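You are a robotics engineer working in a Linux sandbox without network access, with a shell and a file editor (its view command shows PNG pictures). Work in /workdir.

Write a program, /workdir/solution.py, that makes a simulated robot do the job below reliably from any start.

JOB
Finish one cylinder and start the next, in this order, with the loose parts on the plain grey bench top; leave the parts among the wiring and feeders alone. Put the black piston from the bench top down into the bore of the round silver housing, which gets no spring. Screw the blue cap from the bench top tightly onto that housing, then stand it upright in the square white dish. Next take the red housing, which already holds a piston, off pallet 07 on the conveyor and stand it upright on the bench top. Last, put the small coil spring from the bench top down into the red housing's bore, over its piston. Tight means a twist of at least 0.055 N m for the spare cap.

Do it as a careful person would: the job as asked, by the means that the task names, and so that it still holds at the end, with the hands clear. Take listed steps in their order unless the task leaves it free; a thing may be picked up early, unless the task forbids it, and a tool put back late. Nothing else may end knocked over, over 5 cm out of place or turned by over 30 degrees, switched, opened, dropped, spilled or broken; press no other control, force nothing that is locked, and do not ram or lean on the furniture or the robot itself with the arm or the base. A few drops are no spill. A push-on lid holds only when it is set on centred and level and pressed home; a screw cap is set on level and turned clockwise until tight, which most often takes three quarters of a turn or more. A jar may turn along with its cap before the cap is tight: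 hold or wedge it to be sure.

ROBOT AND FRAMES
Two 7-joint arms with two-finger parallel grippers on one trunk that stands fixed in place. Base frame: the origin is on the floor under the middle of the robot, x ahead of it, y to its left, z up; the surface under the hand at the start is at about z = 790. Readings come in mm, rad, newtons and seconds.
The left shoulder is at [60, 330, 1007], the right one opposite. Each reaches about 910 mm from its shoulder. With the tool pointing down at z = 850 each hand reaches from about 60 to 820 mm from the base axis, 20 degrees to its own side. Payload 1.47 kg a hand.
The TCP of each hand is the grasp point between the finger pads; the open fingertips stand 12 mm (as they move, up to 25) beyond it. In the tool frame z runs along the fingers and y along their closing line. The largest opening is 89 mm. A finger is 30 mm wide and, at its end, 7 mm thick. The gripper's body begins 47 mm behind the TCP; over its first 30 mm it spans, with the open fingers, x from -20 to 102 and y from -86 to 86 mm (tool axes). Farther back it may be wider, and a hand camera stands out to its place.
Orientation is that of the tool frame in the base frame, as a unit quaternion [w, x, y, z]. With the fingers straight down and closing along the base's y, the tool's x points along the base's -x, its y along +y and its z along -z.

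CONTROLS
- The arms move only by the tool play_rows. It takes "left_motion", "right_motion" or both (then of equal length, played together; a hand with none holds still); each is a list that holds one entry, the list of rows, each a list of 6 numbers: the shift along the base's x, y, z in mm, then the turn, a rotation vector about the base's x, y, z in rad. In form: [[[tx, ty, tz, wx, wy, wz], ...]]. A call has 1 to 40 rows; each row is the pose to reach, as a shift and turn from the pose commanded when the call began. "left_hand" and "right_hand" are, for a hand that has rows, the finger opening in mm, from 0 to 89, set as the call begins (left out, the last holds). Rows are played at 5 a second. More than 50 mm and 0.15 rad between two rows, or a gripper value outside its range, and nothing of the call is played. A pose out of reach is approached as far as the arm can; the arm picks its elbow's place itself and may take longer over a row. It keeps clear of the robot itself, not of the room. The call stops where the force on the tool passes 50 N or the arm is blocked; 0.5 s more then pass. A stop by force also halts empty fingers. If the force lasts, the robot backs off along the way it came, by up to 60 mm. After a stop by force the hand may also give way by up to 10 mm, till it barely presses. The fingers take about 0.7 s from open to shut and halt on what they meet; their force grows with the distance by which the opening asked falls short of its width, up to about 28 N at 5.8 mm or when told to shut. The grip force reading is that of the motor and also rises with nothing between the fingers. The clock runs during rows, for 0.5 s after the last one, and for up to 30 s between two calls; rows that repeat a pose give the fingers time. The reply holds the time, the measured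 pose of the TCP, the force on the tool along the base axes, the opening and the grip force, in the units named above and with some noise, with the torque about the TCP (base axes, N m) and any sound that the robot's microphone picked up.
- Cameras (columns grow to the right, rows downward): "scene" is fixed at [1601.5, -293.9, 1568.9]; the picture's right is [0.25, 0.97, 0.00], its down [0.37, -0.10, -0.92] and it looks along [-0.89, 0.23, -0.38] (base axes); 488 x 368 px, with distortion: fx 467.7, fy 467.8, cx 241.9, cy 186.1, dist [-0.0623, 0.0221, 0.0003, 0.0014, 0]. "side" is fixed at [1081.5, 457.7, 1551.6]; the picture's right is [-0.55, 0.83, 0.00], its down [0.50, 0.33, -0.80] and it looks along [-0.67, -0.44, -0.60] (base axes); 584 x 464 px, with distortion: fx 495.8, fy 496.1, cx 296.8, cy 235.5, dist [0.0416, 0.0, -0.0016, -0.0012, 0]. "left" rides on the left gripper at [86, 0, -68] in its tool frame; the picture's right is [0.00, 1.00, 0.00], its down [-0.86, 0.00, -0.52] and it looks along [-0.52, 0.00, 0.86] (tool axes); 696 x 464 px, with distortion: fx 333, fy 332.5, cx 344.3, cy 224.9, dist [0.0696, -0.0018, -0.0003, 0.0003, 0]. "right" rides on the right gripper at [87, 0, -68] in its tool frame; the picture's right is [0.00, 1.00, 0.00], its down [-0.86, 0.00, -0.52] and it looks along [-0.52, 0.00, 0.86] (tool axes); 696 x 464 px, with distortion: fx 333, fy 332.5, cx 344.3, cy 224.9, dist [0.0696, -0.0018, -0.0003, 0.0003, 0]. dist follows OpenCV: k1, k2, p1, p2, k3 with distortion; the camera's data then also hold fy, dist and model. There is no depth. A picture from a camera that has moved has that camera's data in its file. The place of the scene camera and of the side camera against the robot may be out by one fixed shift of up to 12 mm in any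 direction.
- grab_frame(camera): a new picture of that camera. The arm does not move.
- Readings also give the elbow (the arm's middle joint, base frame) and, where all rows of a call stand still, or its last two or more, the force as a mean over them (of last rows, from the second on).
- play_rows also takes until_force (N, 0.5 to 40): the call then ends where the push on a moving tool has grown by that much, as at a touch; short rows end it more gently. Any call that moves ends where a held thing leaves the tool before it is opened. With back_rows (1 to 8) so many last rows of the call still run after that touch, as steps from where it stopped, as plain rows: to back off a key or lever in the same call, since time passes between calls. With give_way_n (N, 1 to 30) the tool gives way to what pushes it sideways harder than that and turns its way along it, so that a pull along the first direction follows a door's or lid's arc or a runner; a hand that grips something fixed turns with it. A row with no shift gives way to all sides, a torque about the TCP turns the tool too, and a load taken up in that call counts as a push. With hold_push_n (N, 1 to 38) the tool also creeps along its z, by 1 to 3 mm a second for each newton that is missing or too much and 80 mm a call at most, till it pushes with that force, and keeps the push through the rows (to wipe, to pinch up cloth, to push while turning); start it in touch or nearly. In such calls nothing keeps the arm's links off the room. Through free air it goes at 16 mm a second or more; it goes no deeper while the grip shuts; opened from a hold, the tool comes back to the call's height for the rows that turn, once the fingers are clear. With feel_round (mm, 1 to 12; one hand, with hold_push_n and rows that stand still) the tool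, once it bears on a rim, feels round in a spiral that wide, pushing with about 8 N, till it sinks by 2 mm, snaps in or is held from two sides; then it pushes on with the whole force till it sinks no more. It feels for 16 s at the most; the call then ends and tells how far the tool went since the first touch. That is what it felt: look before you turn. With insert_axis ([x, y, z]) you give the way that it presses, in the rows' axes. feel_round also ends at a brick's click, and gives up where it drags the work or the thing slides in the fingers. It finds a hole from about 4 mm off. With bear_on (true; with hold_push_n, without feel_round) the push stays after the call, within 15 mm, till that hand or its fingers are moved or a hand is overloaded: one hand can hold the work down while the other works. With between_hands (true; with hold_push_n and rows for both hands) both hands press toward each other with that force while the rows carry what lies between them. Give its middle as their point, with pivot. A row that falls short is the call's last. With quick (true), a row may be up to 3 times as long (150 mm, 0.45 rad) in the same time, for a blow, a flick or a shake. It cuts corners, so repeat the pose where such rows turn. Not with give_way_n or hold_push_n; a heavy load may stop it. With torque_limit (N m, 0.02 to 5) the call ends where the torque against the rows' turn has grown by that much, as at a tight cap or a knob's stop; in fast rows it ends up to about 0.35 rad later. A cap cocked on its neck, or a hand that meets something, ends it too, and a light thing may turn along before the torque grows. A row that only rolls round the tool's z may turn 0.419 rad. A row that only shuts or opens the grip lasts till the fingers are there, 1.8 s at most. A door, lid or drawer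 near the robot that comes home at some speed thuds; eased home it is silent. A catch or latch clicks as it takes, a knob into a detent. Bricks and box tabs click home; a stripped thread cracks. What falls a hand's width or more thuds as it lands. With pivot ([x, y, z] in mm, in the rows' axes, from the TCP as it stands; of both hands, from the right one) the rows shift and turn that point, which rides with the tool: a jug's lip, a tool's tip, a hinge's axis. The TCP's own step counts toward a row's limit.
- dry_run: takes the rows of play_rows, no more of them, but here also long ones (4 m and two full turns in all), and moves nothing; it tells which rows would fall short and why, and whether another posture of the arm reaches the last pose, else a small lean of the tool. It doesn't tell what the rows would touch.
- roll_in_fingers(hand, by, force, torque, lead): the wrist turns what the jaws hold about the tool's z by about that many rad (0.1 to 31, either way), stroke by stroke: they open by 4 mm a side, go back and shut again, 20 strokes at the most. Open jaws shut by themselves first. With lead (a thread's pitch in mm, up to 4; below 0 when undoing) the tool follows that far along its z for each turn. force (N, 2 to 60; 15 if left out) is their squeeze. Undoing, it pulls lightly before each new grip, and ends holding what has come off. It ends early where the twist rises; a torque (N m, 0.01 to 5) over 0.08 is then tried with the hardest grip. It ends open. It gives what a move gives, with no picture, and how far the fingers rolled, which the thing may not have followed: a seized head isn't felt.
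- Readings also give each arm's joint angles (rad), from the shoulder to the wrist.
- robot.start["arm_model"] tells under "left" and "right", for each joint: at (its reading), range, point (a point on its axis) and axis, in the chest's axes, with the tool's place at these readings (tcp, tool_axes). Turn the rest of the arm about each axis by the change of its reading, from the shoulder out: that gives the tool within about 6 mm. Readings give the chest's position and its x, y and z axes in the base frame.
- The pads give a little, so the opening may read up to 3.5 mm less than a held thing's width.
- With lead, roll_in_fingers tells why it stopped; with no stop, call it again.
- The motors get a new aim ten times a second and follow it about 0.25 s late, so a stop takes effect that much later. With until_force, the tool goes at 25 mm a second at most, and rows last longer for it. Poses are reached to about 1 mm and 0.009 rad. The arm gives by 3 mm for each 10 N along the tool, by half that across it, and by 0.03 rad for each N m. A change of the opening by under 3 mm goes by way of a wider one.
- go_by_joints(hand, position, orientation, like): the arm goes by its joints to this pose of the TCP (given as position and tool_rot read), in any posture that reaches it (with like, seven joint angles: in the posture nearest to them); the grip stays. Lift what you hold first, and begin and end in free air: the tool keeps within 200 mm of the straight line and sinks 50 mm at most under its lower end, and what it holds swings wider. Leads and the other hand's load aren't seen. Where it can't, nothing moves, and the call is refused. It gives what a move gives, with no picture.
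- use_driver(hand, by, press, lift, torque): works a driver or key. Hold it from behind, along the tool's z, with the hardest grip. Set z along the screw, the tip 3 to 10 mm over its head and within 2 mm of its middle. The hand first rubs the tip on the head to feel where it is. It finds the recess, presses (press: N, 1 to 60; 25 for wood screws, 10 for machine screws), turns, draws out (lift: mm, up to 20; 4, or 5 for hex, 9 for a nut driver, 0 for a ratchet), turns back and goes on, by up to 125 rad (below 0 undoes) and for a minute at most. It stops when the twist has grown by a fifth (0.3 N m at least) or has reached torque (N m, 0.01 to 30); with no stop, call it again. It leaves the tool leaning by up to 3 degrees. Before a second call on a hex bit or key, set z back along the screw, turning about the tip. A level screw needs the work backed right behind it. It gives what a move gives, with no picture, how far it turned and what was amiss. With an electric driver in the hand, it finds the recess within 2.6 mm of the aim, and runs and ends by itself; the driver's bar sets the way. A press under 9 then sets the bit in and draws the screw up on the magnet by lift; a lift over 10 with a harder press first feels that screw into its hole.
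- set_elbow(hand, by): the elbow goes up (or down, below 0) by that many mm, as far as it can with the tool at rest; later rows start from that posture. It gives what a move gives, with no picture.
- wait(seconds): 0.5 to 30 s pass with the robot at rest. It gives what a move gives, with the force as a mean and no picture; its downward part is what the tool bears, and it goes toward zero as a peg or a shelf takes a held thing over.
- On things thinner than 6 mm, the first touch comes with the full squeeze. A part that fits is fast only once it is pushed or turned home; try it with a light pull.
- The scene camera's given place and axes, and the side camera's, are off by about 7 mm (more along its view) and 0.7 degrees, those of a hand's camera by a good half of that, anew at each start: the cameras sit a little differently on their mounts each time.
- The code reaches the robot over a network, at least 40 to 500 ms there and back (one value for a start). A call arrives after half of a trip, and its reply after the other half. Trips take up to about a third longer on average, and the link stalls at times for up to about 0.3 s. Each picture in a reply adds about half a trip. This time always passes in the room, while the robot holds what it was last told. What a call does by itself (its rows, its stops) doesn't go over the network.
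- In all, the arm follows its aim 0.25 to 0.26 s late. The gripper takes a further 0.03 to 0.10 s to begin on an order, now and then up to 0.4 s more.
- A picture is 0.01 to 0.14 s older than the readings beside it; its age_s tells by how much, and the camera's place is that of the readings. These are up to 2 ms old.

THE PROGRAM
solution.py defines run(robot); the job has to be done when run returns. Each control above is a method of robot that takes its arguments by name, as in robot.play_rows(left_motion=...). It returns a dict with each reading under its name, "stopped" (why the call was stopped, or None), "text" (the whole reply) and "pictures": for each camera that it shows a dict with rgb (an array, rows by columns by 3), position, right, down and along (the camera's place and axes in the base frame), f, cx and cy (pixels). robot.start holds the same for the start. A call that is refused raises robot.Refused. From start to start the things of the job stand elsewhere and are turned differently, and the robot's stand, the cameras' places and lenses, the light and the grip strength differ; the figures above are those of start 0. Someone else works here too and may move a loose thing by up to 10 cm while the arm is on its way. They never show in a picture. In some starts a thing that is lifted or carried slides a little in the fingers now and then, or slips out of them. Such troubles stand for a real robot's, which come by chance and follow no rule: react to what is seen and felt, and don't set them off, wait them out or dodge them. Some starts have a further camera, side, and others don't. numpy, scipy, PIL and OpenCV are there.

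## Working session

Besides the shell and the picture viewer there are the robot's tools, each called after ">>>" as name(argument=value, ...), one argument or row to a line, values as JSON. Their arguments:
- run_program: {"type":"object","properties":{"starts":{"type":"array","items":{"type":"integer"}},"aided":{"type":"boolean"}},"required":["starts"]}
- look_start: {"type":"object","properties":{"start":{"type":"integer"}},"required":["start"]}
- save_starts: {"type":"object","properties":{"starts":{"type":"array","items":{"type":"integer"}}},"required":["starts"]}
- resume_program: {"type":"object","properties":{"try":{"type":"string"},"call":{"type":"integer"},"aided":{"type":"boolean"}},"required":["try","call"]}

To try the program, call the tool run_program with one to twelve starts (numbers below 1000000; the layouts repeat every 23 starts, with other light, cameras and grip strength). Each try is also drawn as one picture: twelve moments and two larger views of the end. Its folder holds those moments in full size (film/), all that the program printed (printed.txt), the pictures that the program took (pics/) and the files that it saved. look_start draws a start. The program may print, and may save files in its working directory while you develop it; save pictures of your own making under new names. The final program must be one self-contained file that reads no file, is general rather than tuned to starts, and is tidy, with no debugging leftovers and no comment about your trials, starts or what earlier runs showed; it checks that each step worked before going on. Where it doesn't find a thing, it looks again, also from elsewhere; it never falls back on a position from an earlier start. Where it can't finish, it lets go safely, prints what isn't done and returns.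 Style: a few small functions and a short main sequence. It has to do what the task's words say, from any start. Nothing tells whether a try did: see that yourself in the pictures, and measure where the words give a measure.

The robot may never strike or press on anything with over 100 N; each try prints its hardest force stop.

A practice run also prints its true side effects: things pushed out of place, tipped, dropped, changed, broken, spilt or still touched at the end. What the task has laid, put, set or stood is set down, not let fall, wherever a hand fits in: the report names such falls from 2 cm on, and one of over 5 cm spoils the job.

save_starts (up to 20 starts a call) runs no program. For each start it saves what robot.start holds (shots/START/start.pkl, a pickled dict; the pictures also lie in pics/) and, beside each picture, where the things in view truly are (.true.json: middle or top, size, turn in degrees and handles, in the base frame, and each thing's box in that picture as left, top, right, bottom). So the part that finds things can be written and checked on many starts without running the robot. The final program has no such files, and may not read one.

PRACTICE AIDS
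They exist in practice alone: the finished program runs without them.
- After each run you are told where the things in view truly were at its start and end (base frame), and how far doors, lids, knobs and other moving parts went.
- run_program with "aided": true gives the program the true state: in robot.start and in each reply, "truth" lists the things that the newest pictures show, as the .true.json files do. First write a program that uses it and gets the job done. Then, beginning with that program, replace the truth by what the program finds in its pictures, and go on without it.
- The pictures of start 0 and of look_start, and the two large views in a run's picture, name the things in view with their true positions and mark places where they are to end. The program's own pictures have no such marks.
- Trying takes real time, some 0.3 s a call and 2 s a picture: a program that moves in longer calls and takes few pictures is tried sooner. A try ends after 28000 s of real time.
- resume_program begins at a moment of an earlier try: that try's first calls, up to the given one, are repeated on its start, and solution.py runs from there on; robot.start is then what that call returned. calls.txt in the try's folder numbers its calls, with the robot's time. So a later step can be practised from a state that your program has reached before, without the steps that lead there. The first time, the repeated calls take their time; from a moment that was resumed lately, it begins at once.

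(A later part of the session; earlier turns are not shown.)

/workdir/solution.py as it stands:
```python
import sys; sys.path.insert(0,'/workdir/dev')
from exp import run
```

```bash
cd /workdir && cat dev/build.sh && wc -l dev/main.py && sed -n 1,420p dev/main.py
```

```text
#!/bin/bash
grep -v -E "^\s+print\('[a-z ]+'," /workdir/dev/main.py > /workdir/solution.py; python -m py_compile /workdir/solution.py; grep -n 'print(' /workdir/solution.py; wc -l /workdir/solution.py
788 dev/main.py
"""Finishes one cylinder (piston, cap, dish) and starts the next (red housing, spring).

Lengths are in mm and angles in degrees. A thing's place is its foot: the middle of its underside.
"""
from contextlib import suppress

import cv2
import numpy as np
from numpy.linalg import norm
from scipy.optimize import least_squares
from scipy.spatial.transform import Rotation

UP = np.array([0., 0., 1.])
BENCH = 790.          # first guess of the bench's height
MIDDLE = (410, 0)     # both arms reach well around here
CLEARANCE = 44        # a carried thing passes this high over the bench
BORE_DEPTH = 25       # height of a housing's rim
CAP_HEIGHT = 8
CAPPED_HEIGHT = 29
ROD_TOP = 27          # of a piston in its housing
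TIGHT = 0.09          # N m, with a margin over the 0.055 that is asked for

# How things look: colour channel, least score of a match, and layers (shade, radius, bottom, top)
# that are painted one over the other.
RINGS = [(-.3, 20, 0, 25), (1, 20, 25, 25), (-1, 17.75, 25, 25), (1, 12, 25, 25), (-.7, 10.5, 25, 25)]
LOOKS = {
    'piston': ('grey', .7, [(-1, 9.8, 0, 3.5), (-1, 4.2, 0, 24)]),
    'housing': ('grey', .5, RINGS),
    'cap': ('blue', .7, [(1, 20, 5.5, 8), (0, 4.5, 6, 6)]),
    'cylinder': ('blue', .7, [(1, 20, 26.5, 29), (0, 4.5, 27, 27)]),
    'dish': ('grey', .5, [(1, 40, 10, 10), (-.3, 37, 10, 10)]),
    'red housing': ('red', .5, [(1, 20, 0, 25), (0, 4.5, 20, 27)]),
    'rod': ('grey', .5, [(1, 4, 27, 27), (.3, 1.7, 27, 27)]),
    'spring': ('grey', .63, [(1, 7, 0, 17)]),
}
# How far the axis of a thing leans when it has fallen over. Its foot is then the point under its middle.
LEANS = {'piston': 105, 'spring': 90}
# How things are gripped: their width, and the fingertips' height over their foot.
GRIPS = {'piston': (8.7, 16), 'cap': (40, 4.5), 'cylinder': (40, 14), 'red housing': (40, 12.5), 'spring': (14, 10)}


class Trouble(Exception):
    """A step did not work out."""


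# ---------------------------------------------------------------- seeing

def blur(image, sigma):
    return cv2.GaussianBlur(image, (0, 0), sigma)


def direction(heading):
    return np.array([np.cos(np.radians(heading)), np.sin(np.radians(heading)), 0])


def grid(centre, cells, res):
    """A level square of points around the centre."""
    x, y = np.mgrid[-cells:cells + 1, -cells:cells + 1] * res
    return np.dstack([x, y, 0 * x]) + centre


class View:
    """A hand camera's picture, with the camera's place corrected for the error of its mount."""

    def __init__(self, picture, mount):
        self.picture = picture
        self.lens = np.array([[picture['f'], 0, picture['cx']], [0, picture['fy'], picture['cy']], [0, 0, 1]])
        self.remount(mount)
        rgb = picture['rgb'].astype(np.float32)
        r, g, b = np.moveaxis((rgb / 128) ** 2.2, 2, 0)
        self.channels = {'grey': rgb.mean(2) / np.median(rgb[:250].mean(2)),
                         'blue': (b - (r + g) / 2) / (r + g + b + .03),
                         'red': (r - np.maximum(g, b)) / (r + g + b + .03)}

    def remount(self, mount):
        axes = Rotation.from_matrix(np.transpose([self.picture[k] for k in ('right', 'down', 'along')]))
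        self.eye = self.picture['position'] + axes.apply(mount[:3])
        self.axes = (axes * Rotation.from_rotvec(mount[3:6])).as_matrix()

    def project(self, points):
        x, y, z = np.moveaxis((points - self.eye) @ self.axes, -1, 0)
        x, y = x / np.maximum(z, 1), y / np.maximum(z, 1)
        k1, k2, p1, p2, k3 = self.picture['dist']
        r = np.minimum(x * x + y * y, 4)
        s = 1 + r * (k1 + r * (k2 + r * k3))
        u = x * s + 2 * p1 * x * y + p2 * (r + 2 * x * x)
        v = y * s + 2 * p2 * x * y + p1 * (r + 2 * y * y)
        return np.float32(self.lens[0, 0] * u + self.lens[0, 2]), np.float32(self.lens[1, 1] * v + self.lens[1, 2])

    def shows(self, points):
        """Which points lie in the part of the picture that the fingers leave free."""
        u, v = self.project(points)
        rows, columns = self.picture['rgb'].shape[:2]
        return (u > 0) & (u < columns - 1) & (v > 0) & (v < .6 * rows)

    def sample(self, channel, points):
        return cv2.remap(self.channels[channel], *self.project(points), cv2.INTER_CUBIC, borderMode=cv2.BORDER_REPLICATE)

    def ring(self, channel, centre, radius):
        turns = np.linspace(0, 2 * np.pi, 48, endpoint=False)
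        return self.sample(channel, centre + radius * np.dstack([np.cos(turns), np.sin(turns), 0 * turns]))

    def outline(self, channel):
        """Rays (camera axes) along the outline of the largest patch of that colour."""
        image = cv2.resize(self.channels[channel], None, fx=3, fy=3, interpolation=cv2.INTER_CUBIC)
        level = max((np.percentile(image, 99.9) + np.median(image)) / 2, .25)
        contours = cv2.findContours(np.uint8(image > level), cv2.RETR_EXTERNAL, cv2.CHAIN_APPROX_NONE)[0]
        contours = [c for c in contours if cv2.contourArea(c) > max(2500, .85 * cv2.contourArea(cv2.convexHull(c)))]
        if not contours:
            raise Trouble(f'nothing {channel} is in view')
        pixels = max(contours, key=cv2.contourArea)
        pixels = (pixels[np.linspace(0, len(pixels) - 1, 120).astype(int)] - 1.) / 3
        rays = cv2.undistortPoints(pixels, self.lens, np.array(self.picture['dist']))[:, 0]
        return np.c_[rays, np.ones(len(rays))]


def miss(eye, rays, bottom, top):
    """By how much (x + iy) each ray misses a stretch of a thing's axis, all in that thing's frame."""
    slope = (rays[..., 0] + 1j * rays[..., 1]) / (rays[..., 2] + 1e-9)
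    at_bottom = complex(*eye[:2]) + slope * (bottom - eye[2])
    rise = -(at_bottom * slope.conj()).real / (abs(slope) ** 2 + 1e-9)
    return at_bottom + slope * np.clip(rise, 0, top - bottom)


def fit_outlines(views, kind, foot, mount, doubt):
    """The foot and camera mount that best explain a coloured thing's outlines, and the misfit in pixels.

    doubt holds the standard deviations of the given mount (six numbers) and foot (three).
    """
    channel, _, ((_, radius, bottom, top), *_) = LOOKS[kind]
    outlines = [view.outline(channel) for view in views]
    start, doubt = np.r_[mount, foot, 0], np.r_[doubt, .5]      # the last is how far blur eats into an outline

    def errors(x):
        gaps = []
        for view, outline in zip(views, outlines):
            view.remount(x[:6])
            gap = abs(miss(view.eye - x[6:9], outline @ view.axes.T, bottom, top)) - radius
            gaps.append(gap * view.lens[0, 0] / norm(x[6:9] - view.eye) + x[9])
        return np.r_[np.concatenate(gaps), (x - start) / doubt]

    fit = least_squares(errors, start, x_scale=doubt)
    print('fit', fit.x[:3], np.degrees(fit.x[3:6]), fit.x[6:], fit.fun.std())
    return fit.x[6:9], fit.x[:6], fit.fun.std()


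def edges(image, res):
    sigma = max(.6 / res, 1)
    return blur(image, sigma) - blur(image, 3 * sigma)


def grain(image, res, faint):
    """The direction of fine lines, be they bright or dark, as a doubled angle."""
    x, y = np.gradient(blur(image, max(.2 / res, .5)), res)
    weight = x * x + y * y + (faint * min(1, .5 / res)) ** 2
    return blur(np.dstack([(x * x - y * y) / weight, 2 * x * y / weight]), .8 / res)


def coil_templates(eye, rays, res, heading):
    """The expected grain of the spring and the window to compare."""
    if heading is None:
        coils = [miss(eye, rays, z, z) + 1e-6 for z in np.linspace(.5, 16.5, 12)]
        lines = sum((c / abs(c)) ** 2 * np.exp(-(abs(c) - 6.5) ** 2 / 1.3) for c in coils)
        lines, window = lines / (abs(lines) + .7), abs(miss(eye, rays, 0, 17)) < 9.5
    else:
        lines = np.exp(2j * np.radians(heading)) * (abs(miss(eye, rays, 0, 17)) < 6.5)
        window = abs(miss(eye, rays, -4, 21)) < 11
    yield blur(np.float32(np.dstack([lines.real, lines.imag])), .8 / res), [window]


def solid_templates(kind, eye, rays, res):
    """The expected edges of a thing and the windows to compare; for the square dish, at each turn."""
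    layers = [(shade, radius, miss(eye, rays, *span)) for shade, radius, *span in LOOKS[kind][2]]
    for turn in np.exp(1j * np.radians(np.arange(0, 90, 3))) if kind == 'dish' else [1]:
        image = np.zeros(rays.shape[:2], np.float32)
        for shade, radius, offset in layers:
            x, y = abs((offset * turn).real), abs((offset * turn).imag)
            distance = np.maximum(x, y) if kind == 'dish' else abs(offset)
            image += np.clip((radius - distance) / res + .5, 0, 1) * (shade - image)
        image = edges(image, res)
        window = blur(abs(image), 1 / res) > .08 * abs(image).max()
        yield image, [window & (x > y), window & (x <= y)] if kind == 'dish' else [window]


def templates(kind, eye, points, foot, res, heading):
    eye, rays = eye - foot, points - eye
    if heading is not None:
        axes = Rotation.from_euler('ZY', [heading, LEANS[kind]], degrees=True).as_matrix()
        eye, rays = (eye - 7 * UP) @ axes + LOOKS[kind][2][-1][3] / 2 * UP, rays @ axes
    return coil_templates(eye, rays, res, heading) if kind == 'spring' else solid_templates(kind, eye, rays, res)


def match(view, kind, guess, span, res, heading=None):
    """The score (up to 1) and foot of the best match within span of the guess: upright, or lying at a heading."""
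    channel, _, layers = LOOKS[kind]
    centre = guess + UP * layers[0][3]
    reach, size = round(span / res), round((layers[0][1] * 1.4 + 14) / res)
    image = view.sample(channel, grid(centre, reach + size, res))
    faint = .06 if heading is None else .15     # a lying spring casts a striped shadow
    image, noise = (grain(image, res, faint), .1) if kind == 'spring' else (edges(image, res), .01)
    image = np.atleast_3d(image)
    power = (image ** 2).sum(2) + noise ** 2
    score = 0
    for expected, windows in templates(kind, view.eye, grid(centre, size, res), guess, res, heading):
        parts = [(np.atleast_3d(expected) * w[..., None], np.float32(w)) for w in windows]
        score = np.maximum(score, np.min([
            cv2.matchTemplate(image, part, cv2.TM_CCORR)
            / np.sqrt((part ** 2).sum() * cv2.matchTemplate(power, w, cv2.TM_CCORR)) for part, w in parts], 0))
    score *= view.shows(grid(centre, reach, res))
    i, j = np.add(np.unravel_index(score[1:-1, 1:-1].argmax(), (2 * reach - 1,) * 2), 1)
    fine = [(a - c) / min(2 * (a - 2 * b + c), -1e-9) for a, b, c in (score[i - 1:i + 2, j], score[i, j - 1:j + 2])]
    return float(score[i, j]), guess + res * np.r_[np.clip(fine, -1, 1) + [i - reach, j - reach], 0]


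def match_fallen(view, kind, guess):
    """The score, foot and heading of the thing on its side. What also matches beside it is a long edge."""
    score, foot, heading = max(((*match(view, kind, guess, 30, .4, h), h) for h in range(0, 360, 10)), key=lambda m: m[0])
    beside = max(match(view, kind, foot + 18 * direction(heading + side), 1, .4, heading)[0] for side in (-90, 90))
    print('fallen', kind, round(score, 2), round(beside, 2), foot, heading)
    return score + .1 * (kind == 'spring') if beside < score / 2 else 0, foot, heading


def identify(view, kind, guess, handled):
    """The foot and heading of the thing in a close view; no heading if it stands, no foot if it is not there.

    A thing that was handled may have fallen over or landed on another.
    """
    found = [match_fallen(view, kind, guess)] if handled and kind in LEANS else []
    for lift in range(0, 26 if handled and kind != 'spring' else 1, 5):
        score, foot = match(view, kind, guess + lift * UP, 20, .8)
        if kind != 'dish':
            score, foot = match(view, kind, foot, 2, .3)
        found.append((score - .07 * (lift > 0), foot, None))
    score, foot, heading = max(found, key=lambda f: f[0])
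    print('identify', kind, round(score, 2), foot - guess * UP, heading)
    is_piston = kind == 'spring' and heading is None and match(view, 'rod', foot - 3 * UP, 3, .25)[0] > .43
    return foot if score > LOOKS[kind][1] and not is_piston else None, heading


def clutter(view, centre, span):
    """Points on the bench around the centre, and how much there is to see at each."""
    points = grid(centre + 4 * UP, span, 1.)
    return points, np.maximum(abs(edges(view.sample('grey', points), 1)) - .006, 0)


def on_plain_bench(view, kind, foot):
    points, busy = clutter(view, foot, 90)
    gap = norm(points - foot, axis=2) - 1.4 * LOOKS[kind][2][0][1]
    return np.mean(blur(busy, 3)[(gap > 8) & (gap < 32) & view.shows(points)] > .002) < .6


def sightings(views, kind, height):
    """Places on the bench that may hold the thing, the likeliest first."""
    span, res = (110, 1.5) if kind == 'dish' else (38, .8)
    found = []
    for view in views:
        for tile in grid([*view.eye[:2], height], 380 // span // 2 + 1, 2 * span - 6).reshape(-1, 3):
            if view.shows(grid(tile, 2, span / 2)).any():
                score, foot = match(view, kind, tile, span, res)
                if score > .58 * LOOKS[kind][1] and on_plain_bench(view, kind, foot):
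                    found.append((score, foot))
    places = []
    for _, foot in sorted(found, key=lambda f: -f[0]):
        if all(norm(foot - other) > 20 for other in places):
            places.append(foot)
    return places


# ---------------------------------------------------------------- moving

def orientation(yaw, tilt):
    """Fingers down and camera toward the robot, then leaned forward by tilt and turned by yaw."""
    return Rotation.from_euler('ZY', [yaw, 180 - tilt], degrees=True)


def fingertips(opening):
    """How far the fingertips stand beyond the TCP."""
    return np.interp(opening, [0, 13, 25, 38, 45, 60, 89], [24.8, 25.3, 25.1, 24.2, 23.5, 21.3, 12.2])


class Arm:
    def __init__(self, robot, side):
        self.robot, self.side, self.reply = robot, side, robot.start
        self.sign = 1 if side == 'left' else -1
        self.shoulder = np.array([60, 330 * self.sign])
        self.mount = np.zeros(6)
        self.load = None
        self.hang = np.zeros(3)     # the load's foot in the tool frame
        self.yaw = self.tilt = 0.
        self.resync()

    def read(self, name):
        return np.array(self.reply[f'{self.side}_{name}'])

    def resync(self):
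        """Takes the measured pose as the commanded one."""
        self.aim, self.turn = self.read('position'), Rotation.from_quat(np.roll(self.read('tool_rot'), -1))
        x, y, _ = self.turn.apply([-1, 0, 0])
        self.yaw += (np.degrees(np.arctan2(y, x)) - self.yaw + 180) % 360 - 180

    def strain(self, place):
        """How far a place is from where the arm works best; it reaches up to 230."""
        return abs(norm(place[:2] - self.shoulder) - 470)

    def easy_yaw(self, place, extra=0):
        """A yaw well within the wrist's range at that place; extra may be from -90 to 200."""
        x, y = place[:2] - self.shoulder
        return np.degrees(np.arctan2(y, x)) + self.sign * (110 + extra)

    def move(self, to=None, yaw=None, tilt=None, step=None, grip=None, **options):
        """Moves in a straight line; tells why it stopped early, if it did."""
        step = step or (15 if self.load else 40)
        start = np.r_[self.aim, self.yaw, self.tilt]
        goal = np.r_[self.aim if to is None else to, self.yaw if yaw is None else yaw, self.tilt if tilt is None else tilt]
        count = int(max(norm((goal - start)[:3]) / step, norm((goal - start)[3:]) / 7.5)) + 1
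        if grip is not None:
            options[f'{self.side}_hand'] = float(grip)
        calls = 1 + max(count // 41, int(abs(goal[3] - start[3]) // 165))
        for poses in np.array_split(np.linspace(start, goal, count + 1)[1:], calls):
            rows = [np.r_[p[:3] - self.aim, (orientation(*p[3:]) * self.turn.inv()).as_rotvec()].tolist() for p in poses]
            self.reply = self.robot.play_rows(**{f'{self.side}_motion': [rows]}, **options)
            self.aim, (self.yaw, self.tilt) = poses[-1, :3], poses[-1, 3:]
            self.turn = orientation(self.yaw, self.tilt)
            stopped = self.reply['stopped']
            if stopped or norm(self.read('position') - self.aim) > 8:
                self.resync()
                return stopped or 'fell short'

    def go(self, to=None, yaw=None, tilt=None, **options):
        """A move through free air, which has to arrive with its load."""
        stopped = self.move(to, yaw, tilt, **options)
        self.check_load()
        if stopped == 'fell short' or 'left the tool' in str(stopped):      # also said of a thing that was only touched
            stopped = self.move(to, yaw, tilt, **options)
        if stopped:
            raise Trouble(f'the {self.side} arm did not get through: {stopped}')

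    def check_load(self):
        if self.load and not self.holds(self.load):
            raise Trouble(f'the {self.load} slipped out of the fingers')

    def holds(self, kind):
        return -4 < self.read('grip_width') - GRIPS[kind][0] < 2.5

    def settle(self, to):
        """Goes to a point, and corrects what the servos leave over."""
        self.go(to)
        for _ in range(2):
            error = self.read('position') - to
            if norm(error) < .9:
                break
            self.aim = self.aim + .4 * error
            self.go(to)

    def feel_down(self, to, force=3):
        """Creeps to the point; tells whether something was touched on the way."""
        touched = self.move(to, step=1.5, until_force=force)
        self.check_load()
        return bool(touched)

    def touch_top(self, top, yaw):
        """Sets the fingertips on a cap whose top should be there; gives its true height."""
        tcp = top + fingertips(20) * UP
        self.go([*tcp[:2], self.aim[2]], yaw, 0, grip=20)
        self.settle(tcp + 10 * UP)
        if not self.feel_down(tcp - 5 * UP):
            raise Trouble('the cap is not where it was')
        return self.read('position')[2] - fingertips(20)

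    def gauge_load(self, rim):
        """Touches the load on a rim, off its middle, to learn how low it hangs."""
        spot = rim + self.turn.apply([0, 5, 0])
        self.settle(self.over(spot + 12 * UP))
        if not self.feel_down(self.over(spot - 6 * UP)):
            raise Trouble('the housing is not where it was')
        print('gauge', self.foot() - rim)
        self.hang = self.hang + self.turn.inv().apply((rim[2] - self.foot()[2]) * UP)

    def sink(self, height):
        """Lowers the load's foot toward that height for as long as it yields."""
        last = np.inf
        while self.aim[2] < last - .4:
            last = self.aim[2]
            if not self.feel_down([*self.aim[:2], self.over(height * UP)[2]]):
                break

    def feel_in(self, mouth, depth, play):
        """Lowers the load's foot that deep into a mouth, by light touches where the mouth most likely is."""
        spots = grid(mouth, 24, .25)
        away = norm(spots - mouth, axis=2)
        odds = np.exp(-(away / .6) ** 2) + .01 * np.exp(-(away / 3.5) ** 2)
        if self.foot()[2] > mouth[2] + 10:
            self.settle(self.over(mouth + 14 * UP))
            self.feel_down(self.over(mouth + 4 * UP))
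        for _ in range(20):
            spot = spots.reshape(-1, 3)[blur(odds, 3).argmax()]
            self.settle(self.over(np.r_[spot[:2], max(self.foot()[2], mouth[2]) + 2.5]))
            self.sink(mouth[2] - depth)
            print('feel', self.load, spot - mouth, self.foot() - mouth)
            if self.foot()[2] < mouth[2] - .45 * depth:
                return
            odds *= 1 - .9 * np.exp(-(norm((spots - self.foot())[..., :2], axis=2) / play) ** 4)
        raise Trouble(f'the {self.load} does not go in')

    def rise(self, height):
        if self.aim[2] < height - 3:
            self.go([*self.aim[:2], height], step=15)

    def look(self, place, offset, yaw=None, tilt=0, **options):
        """A picture with the place at that offset from the TCP, in tool axes."""
        yaw = self.easy_yaw(place) if yaw is None else yaw
        self.go(place - orientation(yaw, tilt).apply(offset), yaw, tilt, **options)
        return View(self.robot.grab_frame(camera=self.side)['pictures'][self.side], self.mount)

    def foot(self):
        """Where the load's foot is."""
        return self.read('position') + self.turn.apply(self.hang)

    def over(self, foot):
        """The TCP's place that puts the load's foot there."""
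```

```bash
cd /workdir && sed -n 420,900p dev/main.py
```

```text
        """The TCP's place that puts the load's foot there."""
        return foot - self.turn.apply(self.hang)


class Cell:
    """The two arms, and what is known of the things on the bench."""

    def __init__(self, robot):
        self.robot = robot
        self.left, self.right = self.arms = Arm(robot, 'left'), Arm(robot, 'right')
        self.bench = BENCH
        self.places = {}
        self.headings = {}
        self.handled = {'cylinder'}
        self.views = []
        self.surveys = 0
        self.twist = 0

    @property
    def middle(self):
        return np.array([*MIDDLE, self.bench])

    def park(self, arm):
        spot = np.array([280, 400 * arm.sign, self.bench + 360])
        if arm.load:
            arm.move([*arm.aim[:2], self.bench], step=3, until_force=3)
            self.release(arm)
        if norm(arm.aim - spot) > 20:
            arm.rise(self.bench + 85)
            arm.move(spot, arm.easy_yaw(spot, -60), 0, grip=89)

    def use(self, *places, arm=None):
        """The arm that suits all of the places best, with the other one out of its way."""
        arm = arm or min(self.arms, key=lambda a: max(a.strain(p) for p in places))
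        self.park(self.right if arm is self.left else self.left)
        return arm

    def in_reach(self, *places):
        return any(all(arm.strain(p) < 230 for p in places) for arm in self.arms)

    def survey(self):
        """Pictures of the whole working area, from other places each time."""
        height, shift = [(190, 0), (140, 40), (250, -30)][self.surveys % 3]
        self.surveys += 1
        self.views = []
        for arm, y in ((self.right, -230), (self.left, 110)):
            self.use(arm=arm)
            for x in np.linspace(270, 720 - height, 700 // height):
                view = arm.look(np.array([x, y + shift, self.bench]), (0, 0, height), 10 * arm.sign, grip=89)
                self.views.append((arm, view))

    def guesses(self, kind, arm):
        """Yields places worth a close look: the last known, those around it, then anywhere."""
        def likely(views):
            others = [self.places[k] for k in ('cylinder', 'red housing') if kind == 'spring' and k in self.places]
            places = [p for p in sightings(views, kind, self.bench)
                      if self.in_reach(p) and all(norm((p - q)[:2]) > 25 for q in others)]
            return places[:10 if kind == 'spring' else 3]

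        def surveyed():
            for owner, view in self.views:
                view.remount(owner.mount)
            return likely([view for _, view in self.views])

        known = [self.places[kind]] if kind in self.places else surveyed()
        if known:
            yield known[0]
            yield from likely([self.use(known[0], arm=arm).look(known[0], (-20, 0, 190))])[:2]
            yield from known[1:]
        for _ in range(0 if arm and arm.load else 2):
            self.survey()
            yield from surveyed()

    def find(self, kind, arm=None):
        """Locates a thing by a close look; gives the arm that looked and its view."""
        for guess in self.guesses(kind, arm):
            for _ in range(3):
                guess = np.r_[guess[:2], self.bench]
                looker = self.use(guess, arm=arm)
                if looker.strain(guess) > 230:
                    self.places[kind] = guess
                    raise Trouble(f'the {kind} is out of reach of the {looker.side} arm')
                height = CLEARANCE + looker.hang[2] if looker.load else 85
                view = looker.look(guess, (30, 0, height + 40) if kind == 'dish' else (55, 0, height))
                foot, heading = identify(view, kind, guess, kind in self.handled)
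                if foot is None:
                    break
                if norm((foot - guess)[:2]) < 8:
                    self.places[kind], self.headings[kind] = foot, heading
                    return looker, view
                guess = foot
        raise Trouble(f'the {kind} cannot be found')

    def calibrate(self, arm):
        """Finds the error of a hand camera's mount, and the bench's height, by looking at the cap and touching it."""
        cap = self.places.pop('cap', None)
        if cap is None:
            self.survey()
            cap = next(self.guesses('cap', arm), None)
        if cap is None:
            raise Trouble('the cap cannot be found')
        self.use(arm=arm)
        poses = [((-30, 60, 150), -90, 0), ((40, 0, 85), -90, 0), ((0, -40, 85), 0, 0),
                 ((0, -50, 120), 0, -25), ((40, 30, 85), 80, 0), ((0, 0, 105), 80, 20)]
        views = [arm.look(cap, offset, arm.easy_yaw(cap, extra), tilt, grip=89) for offset, extra, tilt in poses]
        doubt = [5, 5, 8, .008, .008, .008, 30, 30]
        cap, _, misfit = fit_outlines(views, 'cap', cap, arm.mount, doubt + [3])
        if misfit > .7:
            raise Trouble('the views of the cap disagree')
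        cap[2] = arm.touch_top(cap + CAP_HEIGHT * UP, arm.easy_yaw(cap, 40)) - CAP_HEIGHT
        self.places['cap'], arm.mount, _ = fit_outlines(views, 'cap', cap, arm.mount, doubt + [.001])
        self.bench = cap[2]
        arm.rise(self.bench + 85)

    def free_yaw(self, arm, view, kind):
        """The yaw at which the fingers have most room beside the thing."""
        foot, half = self.places[kind], GRIPS[kind][0] / 2
        points, busy = clutter(view, foot, 60)
        for _, radius, *span in LOOKS[kind][2]:
            busy[abs(miss(view.eye - foot, points - view.eye, 0, span[1])) < radius + 6] = 0
        offset = (points - foot) @ [1, 1j, 0]

        def cost(extra):
            local = offset * np.exp(-1j * np.radians(arm.easy_yaw(foot, extra)))
            return busy[(abs(local.real) < 19) & (abs(local.imag) < half + 26)].sum() + abs(extra) / 90

        return arm.easy_yaw(foot, min(range(-90, 90, 15), key=cost))

    def grip(self, arm, kind, foot, yaw, tilt=0, height=None):
        """Takes hold of the thing at that foot and lifts it."""
        width, height = GRIPS[kind][0], height or GRIPS[kind][1]
        self.handled.add(kind)
        turn = orientation(yaw, tilt)
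        tcp = foot + height * UP - turn.apply([0, 0, fingertips(width)])
        arm.go([*tcp[:2], arm.aim[2]], yaw, tilt, grip=width + 16)
        arm.settle(tcp + (34 - height) * UP)
        if arm.feel_down(tcp, force=5):
            raise Trouble(f'something is in the way beside the {kind}')
        arm.settle(tcp)
        arm.move(grip=0)
        if not arm.holds(kind):
            raise Trouble(f'the fingers missed the {kind}')
        arm.load, arm.hang = kind, turn.inv().apply(foot - arm.read('position')) * [1, 0, 1]
        self.places.pop(kind, None)
        arm.rise(tcp[2] + CLEARANCE)

    def pick(self, kind, *goals):
        """Picks a thing up from the bench with an arm that also reaches the goals, and gives that arm."""
        if kind not in self.places:
            self.find(kind)
        if not self.in_reach(self.places[kind], *goals):
            self.stand(self.pick(kind, self.middle))
        arm, view = self.find(kind, self.use(self.places[kind], *goals))
        if self.headings[kind] is not None:
            self.stand_up(arm, kind, self.headings[kind])
            raise Trouble(f'the {kind} had fallen over')
        self.grip(arm, kind, self.places[kind], self.free_yaw(arm, view, kind))
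        return arm

    def release(self, arm):
        if arm.load and arm.foot()[2] < self.bench + CLEARANCE + 5:
            self.places[arm.load] = arm.foot()
        arm.move(grip=min(arm.read('grip_width') + 12, 89))
        arm.load = None
        arm.rise(self.bench + 85)

    def set_down(self, arm, foot):
        """Lowers the load till it stands there, and lets go."""
        arm.go(arm.over(foot + CLEARANCE * UP))
        arm.go(arm.over(foot + 20 * UP), step=10)
        if not arm.feel_down(arm.over(foot - 10 * UP)):
            raise Trouble(f'the {arm.load} met no support')
        self.release(arm)

    def free_spot(self, arm):
        """A free spot of the bench that both arms reach."""
        view = arm.look(self.middle, (0, 0, 190), arm.easy_yaw(self.middle, 20), arm.tilt)
        points, busy = clutter(view, self.middle, 140)
        busy[~view.shows(points)] = .03
        away = norm((points - self.middle)[..., :2], axis=2)
        cost = blur(busy, 26) * 1000 + away / 500 + (away > 80) * 1000
        return np.r_[points.reshape(-1, 3)[cost.argmin(), :2], self.bench]

    def stand(self, arm):
        self.set_down(arm, self.free_spot(arm))

    def stand_up(self, arm, kind, heading):
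        """Grips a fallen thing across its axis, and leans the hand till the thing tips onto its base."""
        extra = (arm.sign * (heading + 180 - arm.easy_yaw(self.places[kind])) + 110) % 360 - 110
        yaw = arm.easy_yaw(self.places[kind], np.clip(extra, -95, 235))
        self.grip(arm, kind, self.places[kind] + 8 * direction(heading), yaw, 8, height=3.5)
        arm.hang[0] -= 17
        spot = self.free_spot(arm)
        arm.go(tilt=-58)
        self.set_down(arm, spot)

    def empty_hands(self):
        """Leaves both hands empty and clear of the bench."""
        for arm in self.arms:
            if arm.load and arm.holds(arm.load):
                arm.rise(self.bench + CLEARANCE + arm.hang[2])
                self.stand(arm)
            elif arm.load or arm.aim[2] < self.bench + 80:
                self.release(arm)


# ---------------------------------------------------------------- the steps and their checks

def get_ready(cell):
    for arm in cell.arms:
        if not arm.mount.any():
            cell.calibrate(arm)


def is_ready(cell):
    return all(arm.mount.any() for arm in cell.arms)


def insert_piston(cell):
    arm = cell.pick('piston', cell.places['housing'])
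    cell.find('housing', arm)
    arm.feel_in(cell.places['housing'] + BORE_DEPTH * UP, 13.5, .7)
    cell.release(arm)


def piston_is_in(cell):
    """The rod shows black in the middle of the bore, and nothing covers the bore's bright edge."""
    _, view = cell.find('housing')
    rod = view.ring('grey', cell.places['housing'] + ROD_TOP * UP, 3)
    edge = view.ring('grey', cell.places['housing'] + BORE_DEPTH * UP, 11.2)
    print('piston in', np.median(rod) / np.median(edge), np.percentile(edge, 10) / np.median(edge))
    return np.median(rod) < .28 * np.median(edge) < .5 * np.percentile(edge, 10)


def screw_cap_on(cell):
    arm = cell.pick('cap', cell.places['housing'])
    cell.find('housing', arm)
    rim = cell.places['housing'] + BORE_DEPTH * UP
    arm.gauge_load(rim)
    arm.feel_in(rim, 5, 1.2)
    arm.move(yaw=arm.yaw - 90, hold_push_n=6)
    arm.resync()
    sunk = rim[2] - arm.foot()[2]
    print('turned', sunk)
    cell.release(arm)
    if sunk > 2.5:
        cell.places['cylinder'] = cell.places.pop('housing')


def cap_is_on(cell):
    return 'cylinder' in cell.places


def tighten_cap(cell):
    """Presses the cylinder onto the bench, so that it holds, and turns the cap under the fingertips."""
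    arm, _ = cell.find('cylinder')
    top = np.r_[cell.places['cylinder'][:2], cell.bench + CAPPED_HEIGHT]
    arm.touch_top(top, arm.easy_yaw(top, arm.sign * 80))
    print('top', arm.read('position')[2] - fingertips(20) - top[2])
    for _ in range(3):
        arm.move(hold_push_n=30)
    twists = [0, 0]
    while len(twists) < 5 or min(twists[-2:]) < TIGHT and len(twists) < 8:
        arm.move(yaw=arm.yaw - 30, hold_push_n=30)
        twists.append(arm.read('wrist_torque')[2])
    print('twist', twists[2:], arm.read('position') - top - fingertips(20) * UP)
    is_seated = arm.read('position')[2] - fingertips(20) < top[2] + 1.5
    cell.twist = min(twists[-2:]) if is_seated else 0
    arm.resync()
    arm.go(arm.aim + 20 * UP, step=4)
    arm.rise(cell.bench + 85)


def cap_is_tight(cell):
    return cell.twist >= TIGHT


def fill_dish(cell):
    arm = cell.pick('cylinder', cell.places['dish'])
    cell.find('dish', arm)
    cell.set_down(arm, cell.places['dish'] + 3 * UP)


def dish_is_filled(cell):
    cell.find('cylinder')
    cell.find('dish')
    return norm((cell.places['cylinder'] - cell.places['dish'])[:2]) < 14


def locate_on_pallet(cell, arm):
    """The red housing's foot, from two far views and a close one; None if it is not on the conveyor."""
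    doubt = [1e-6] * 6 + [300] * 3
    for shift in (0, -50, 40):
        arm.rise(min(arm.aim[2] + 70, cell.bench + 280))
        arm.go([420, 100, cell.bench + 360], grip=89)
        views = [arm.look(np.array([x, y + shift, cell.bench + 360]), (0, 0, 0), yaw, 15)
                 for x, y, yaw in ((520, 170, 40), (480, 330, 10))]
        with suppress(Trouble):
            foot = views[1].eye + views[1].axes @ views[1].outline('red').mean(0) * 350
            foot, _, misfit = fit_outlines(views, 'red housing', foot, arm.mount, doubt)
            if misfit < 2 and foot[2] > cell.bench + 100:
                arm.go(yaw=arm.easy_yaw(foot, 65), tilt=-25)
                views.append(arm.look(foot, (15, 0, 100), arm.yaw, arm.tilt))
                foot, _, misfit = fit_outlines(views, 'red housing', foot, arm.mount, doubt)
                if misfit < 2:
                    return foot


def fetch_red_housing(cell):
    arm = cell.use(arm=cell.left)
    foot = locate_on_pallet(cell, arm)
    if foot is None:
        arm = cell.pick('red housing')
    else:
        cell.grip(arm, 'red housing', foot, arm.yaw, arm.tilt)
        arm.go([*(cell.middle[:2] + [0, 100]), arm.aim[2]])
    cell.stand(arm)


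def red_housing_stands(cell):
    return 'red housing' in cell.places and bool(cell.find('red housing'))


def insert_spring(cell):
    arm = cell.pick('spring', cell.places['red housing'])
    _, view = cell.find('red housing', arm)
    housing = cell.places['red housing']
    rod = match(view, 'rod', housing, 4, .25)[1]
    arm.feel_in(housing + .8 * (rod - housing) + ROD_TOP * UP, 9.5, 1.2)
    cell.release(arm)


def spring_is_in(cell):
    """The coils hide the bore's red wall all round the rod."""
    _, view = cell.find('red housing')
    housing = cell.places['red housing']
    score, rod = match(view, 'rod', housing, 4, .25)
    coils, edge = view.ring('red', rod + 23 * UP, 6), view.ring('red', housing + BORE_DEPTH * UP, 11.2)
    print('spring in', score, np.percentile(coils, 80) / np.median(edge))
    return score > LOOKS['rod'][1] and np.percentile(coils, 80) < .25 * np.median(edge)


STEPS = [(get_ready, is_ready), (insert_piston, piston_is_in), (screw_cap_on, cap_is_on), (tighten_cap, cap_is_tight),
         (fill_dish, dish_is_filled), (fetch_red_housing, red_housing_stands), (insert_spring, spring_is_in)]


def achieve(cell, step, is_done):
    """Repeats a step till its check holds; tells whether that came about."""
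    for tries_left in range(10, -1, -1):
        try:
            cell.empty_hands()
            if is_done(cell):
                return True
            if tries_left:
                step(cell)
        except (Trouble, cell.robot.Refused) as trouble:
            print(f'{step.__name__}: {trouble}')
    return False


def run(robot):
    cell = Cell(robot)
    for number, (step, is_done) in enumerate(STEPS):
        if not achieve(cell, step, is_done):
            print('Not done: ' + ', '.join(step.__name__ for step, _ in STEPS[number:]))
            break
    for arm in cell.arms:
        with suppress(Trouble, robot.Refused):
            cell.park(arm)
```

```bash
cd /workdir && cp dev/main.py dev/main_v4.py && dev/build.sh && python -m pyflakes solution.py; awk 'length>125' solution.py | wc -l
```

```text
766:            print(f'{step.__name__}: {trouble}')
774:            print('Not done: ' + ', '.join(step.__name__ for step, _ in STEPS[number:]))
778 /workdir/solution.py
0
python3.13: No module named pyflakes
```

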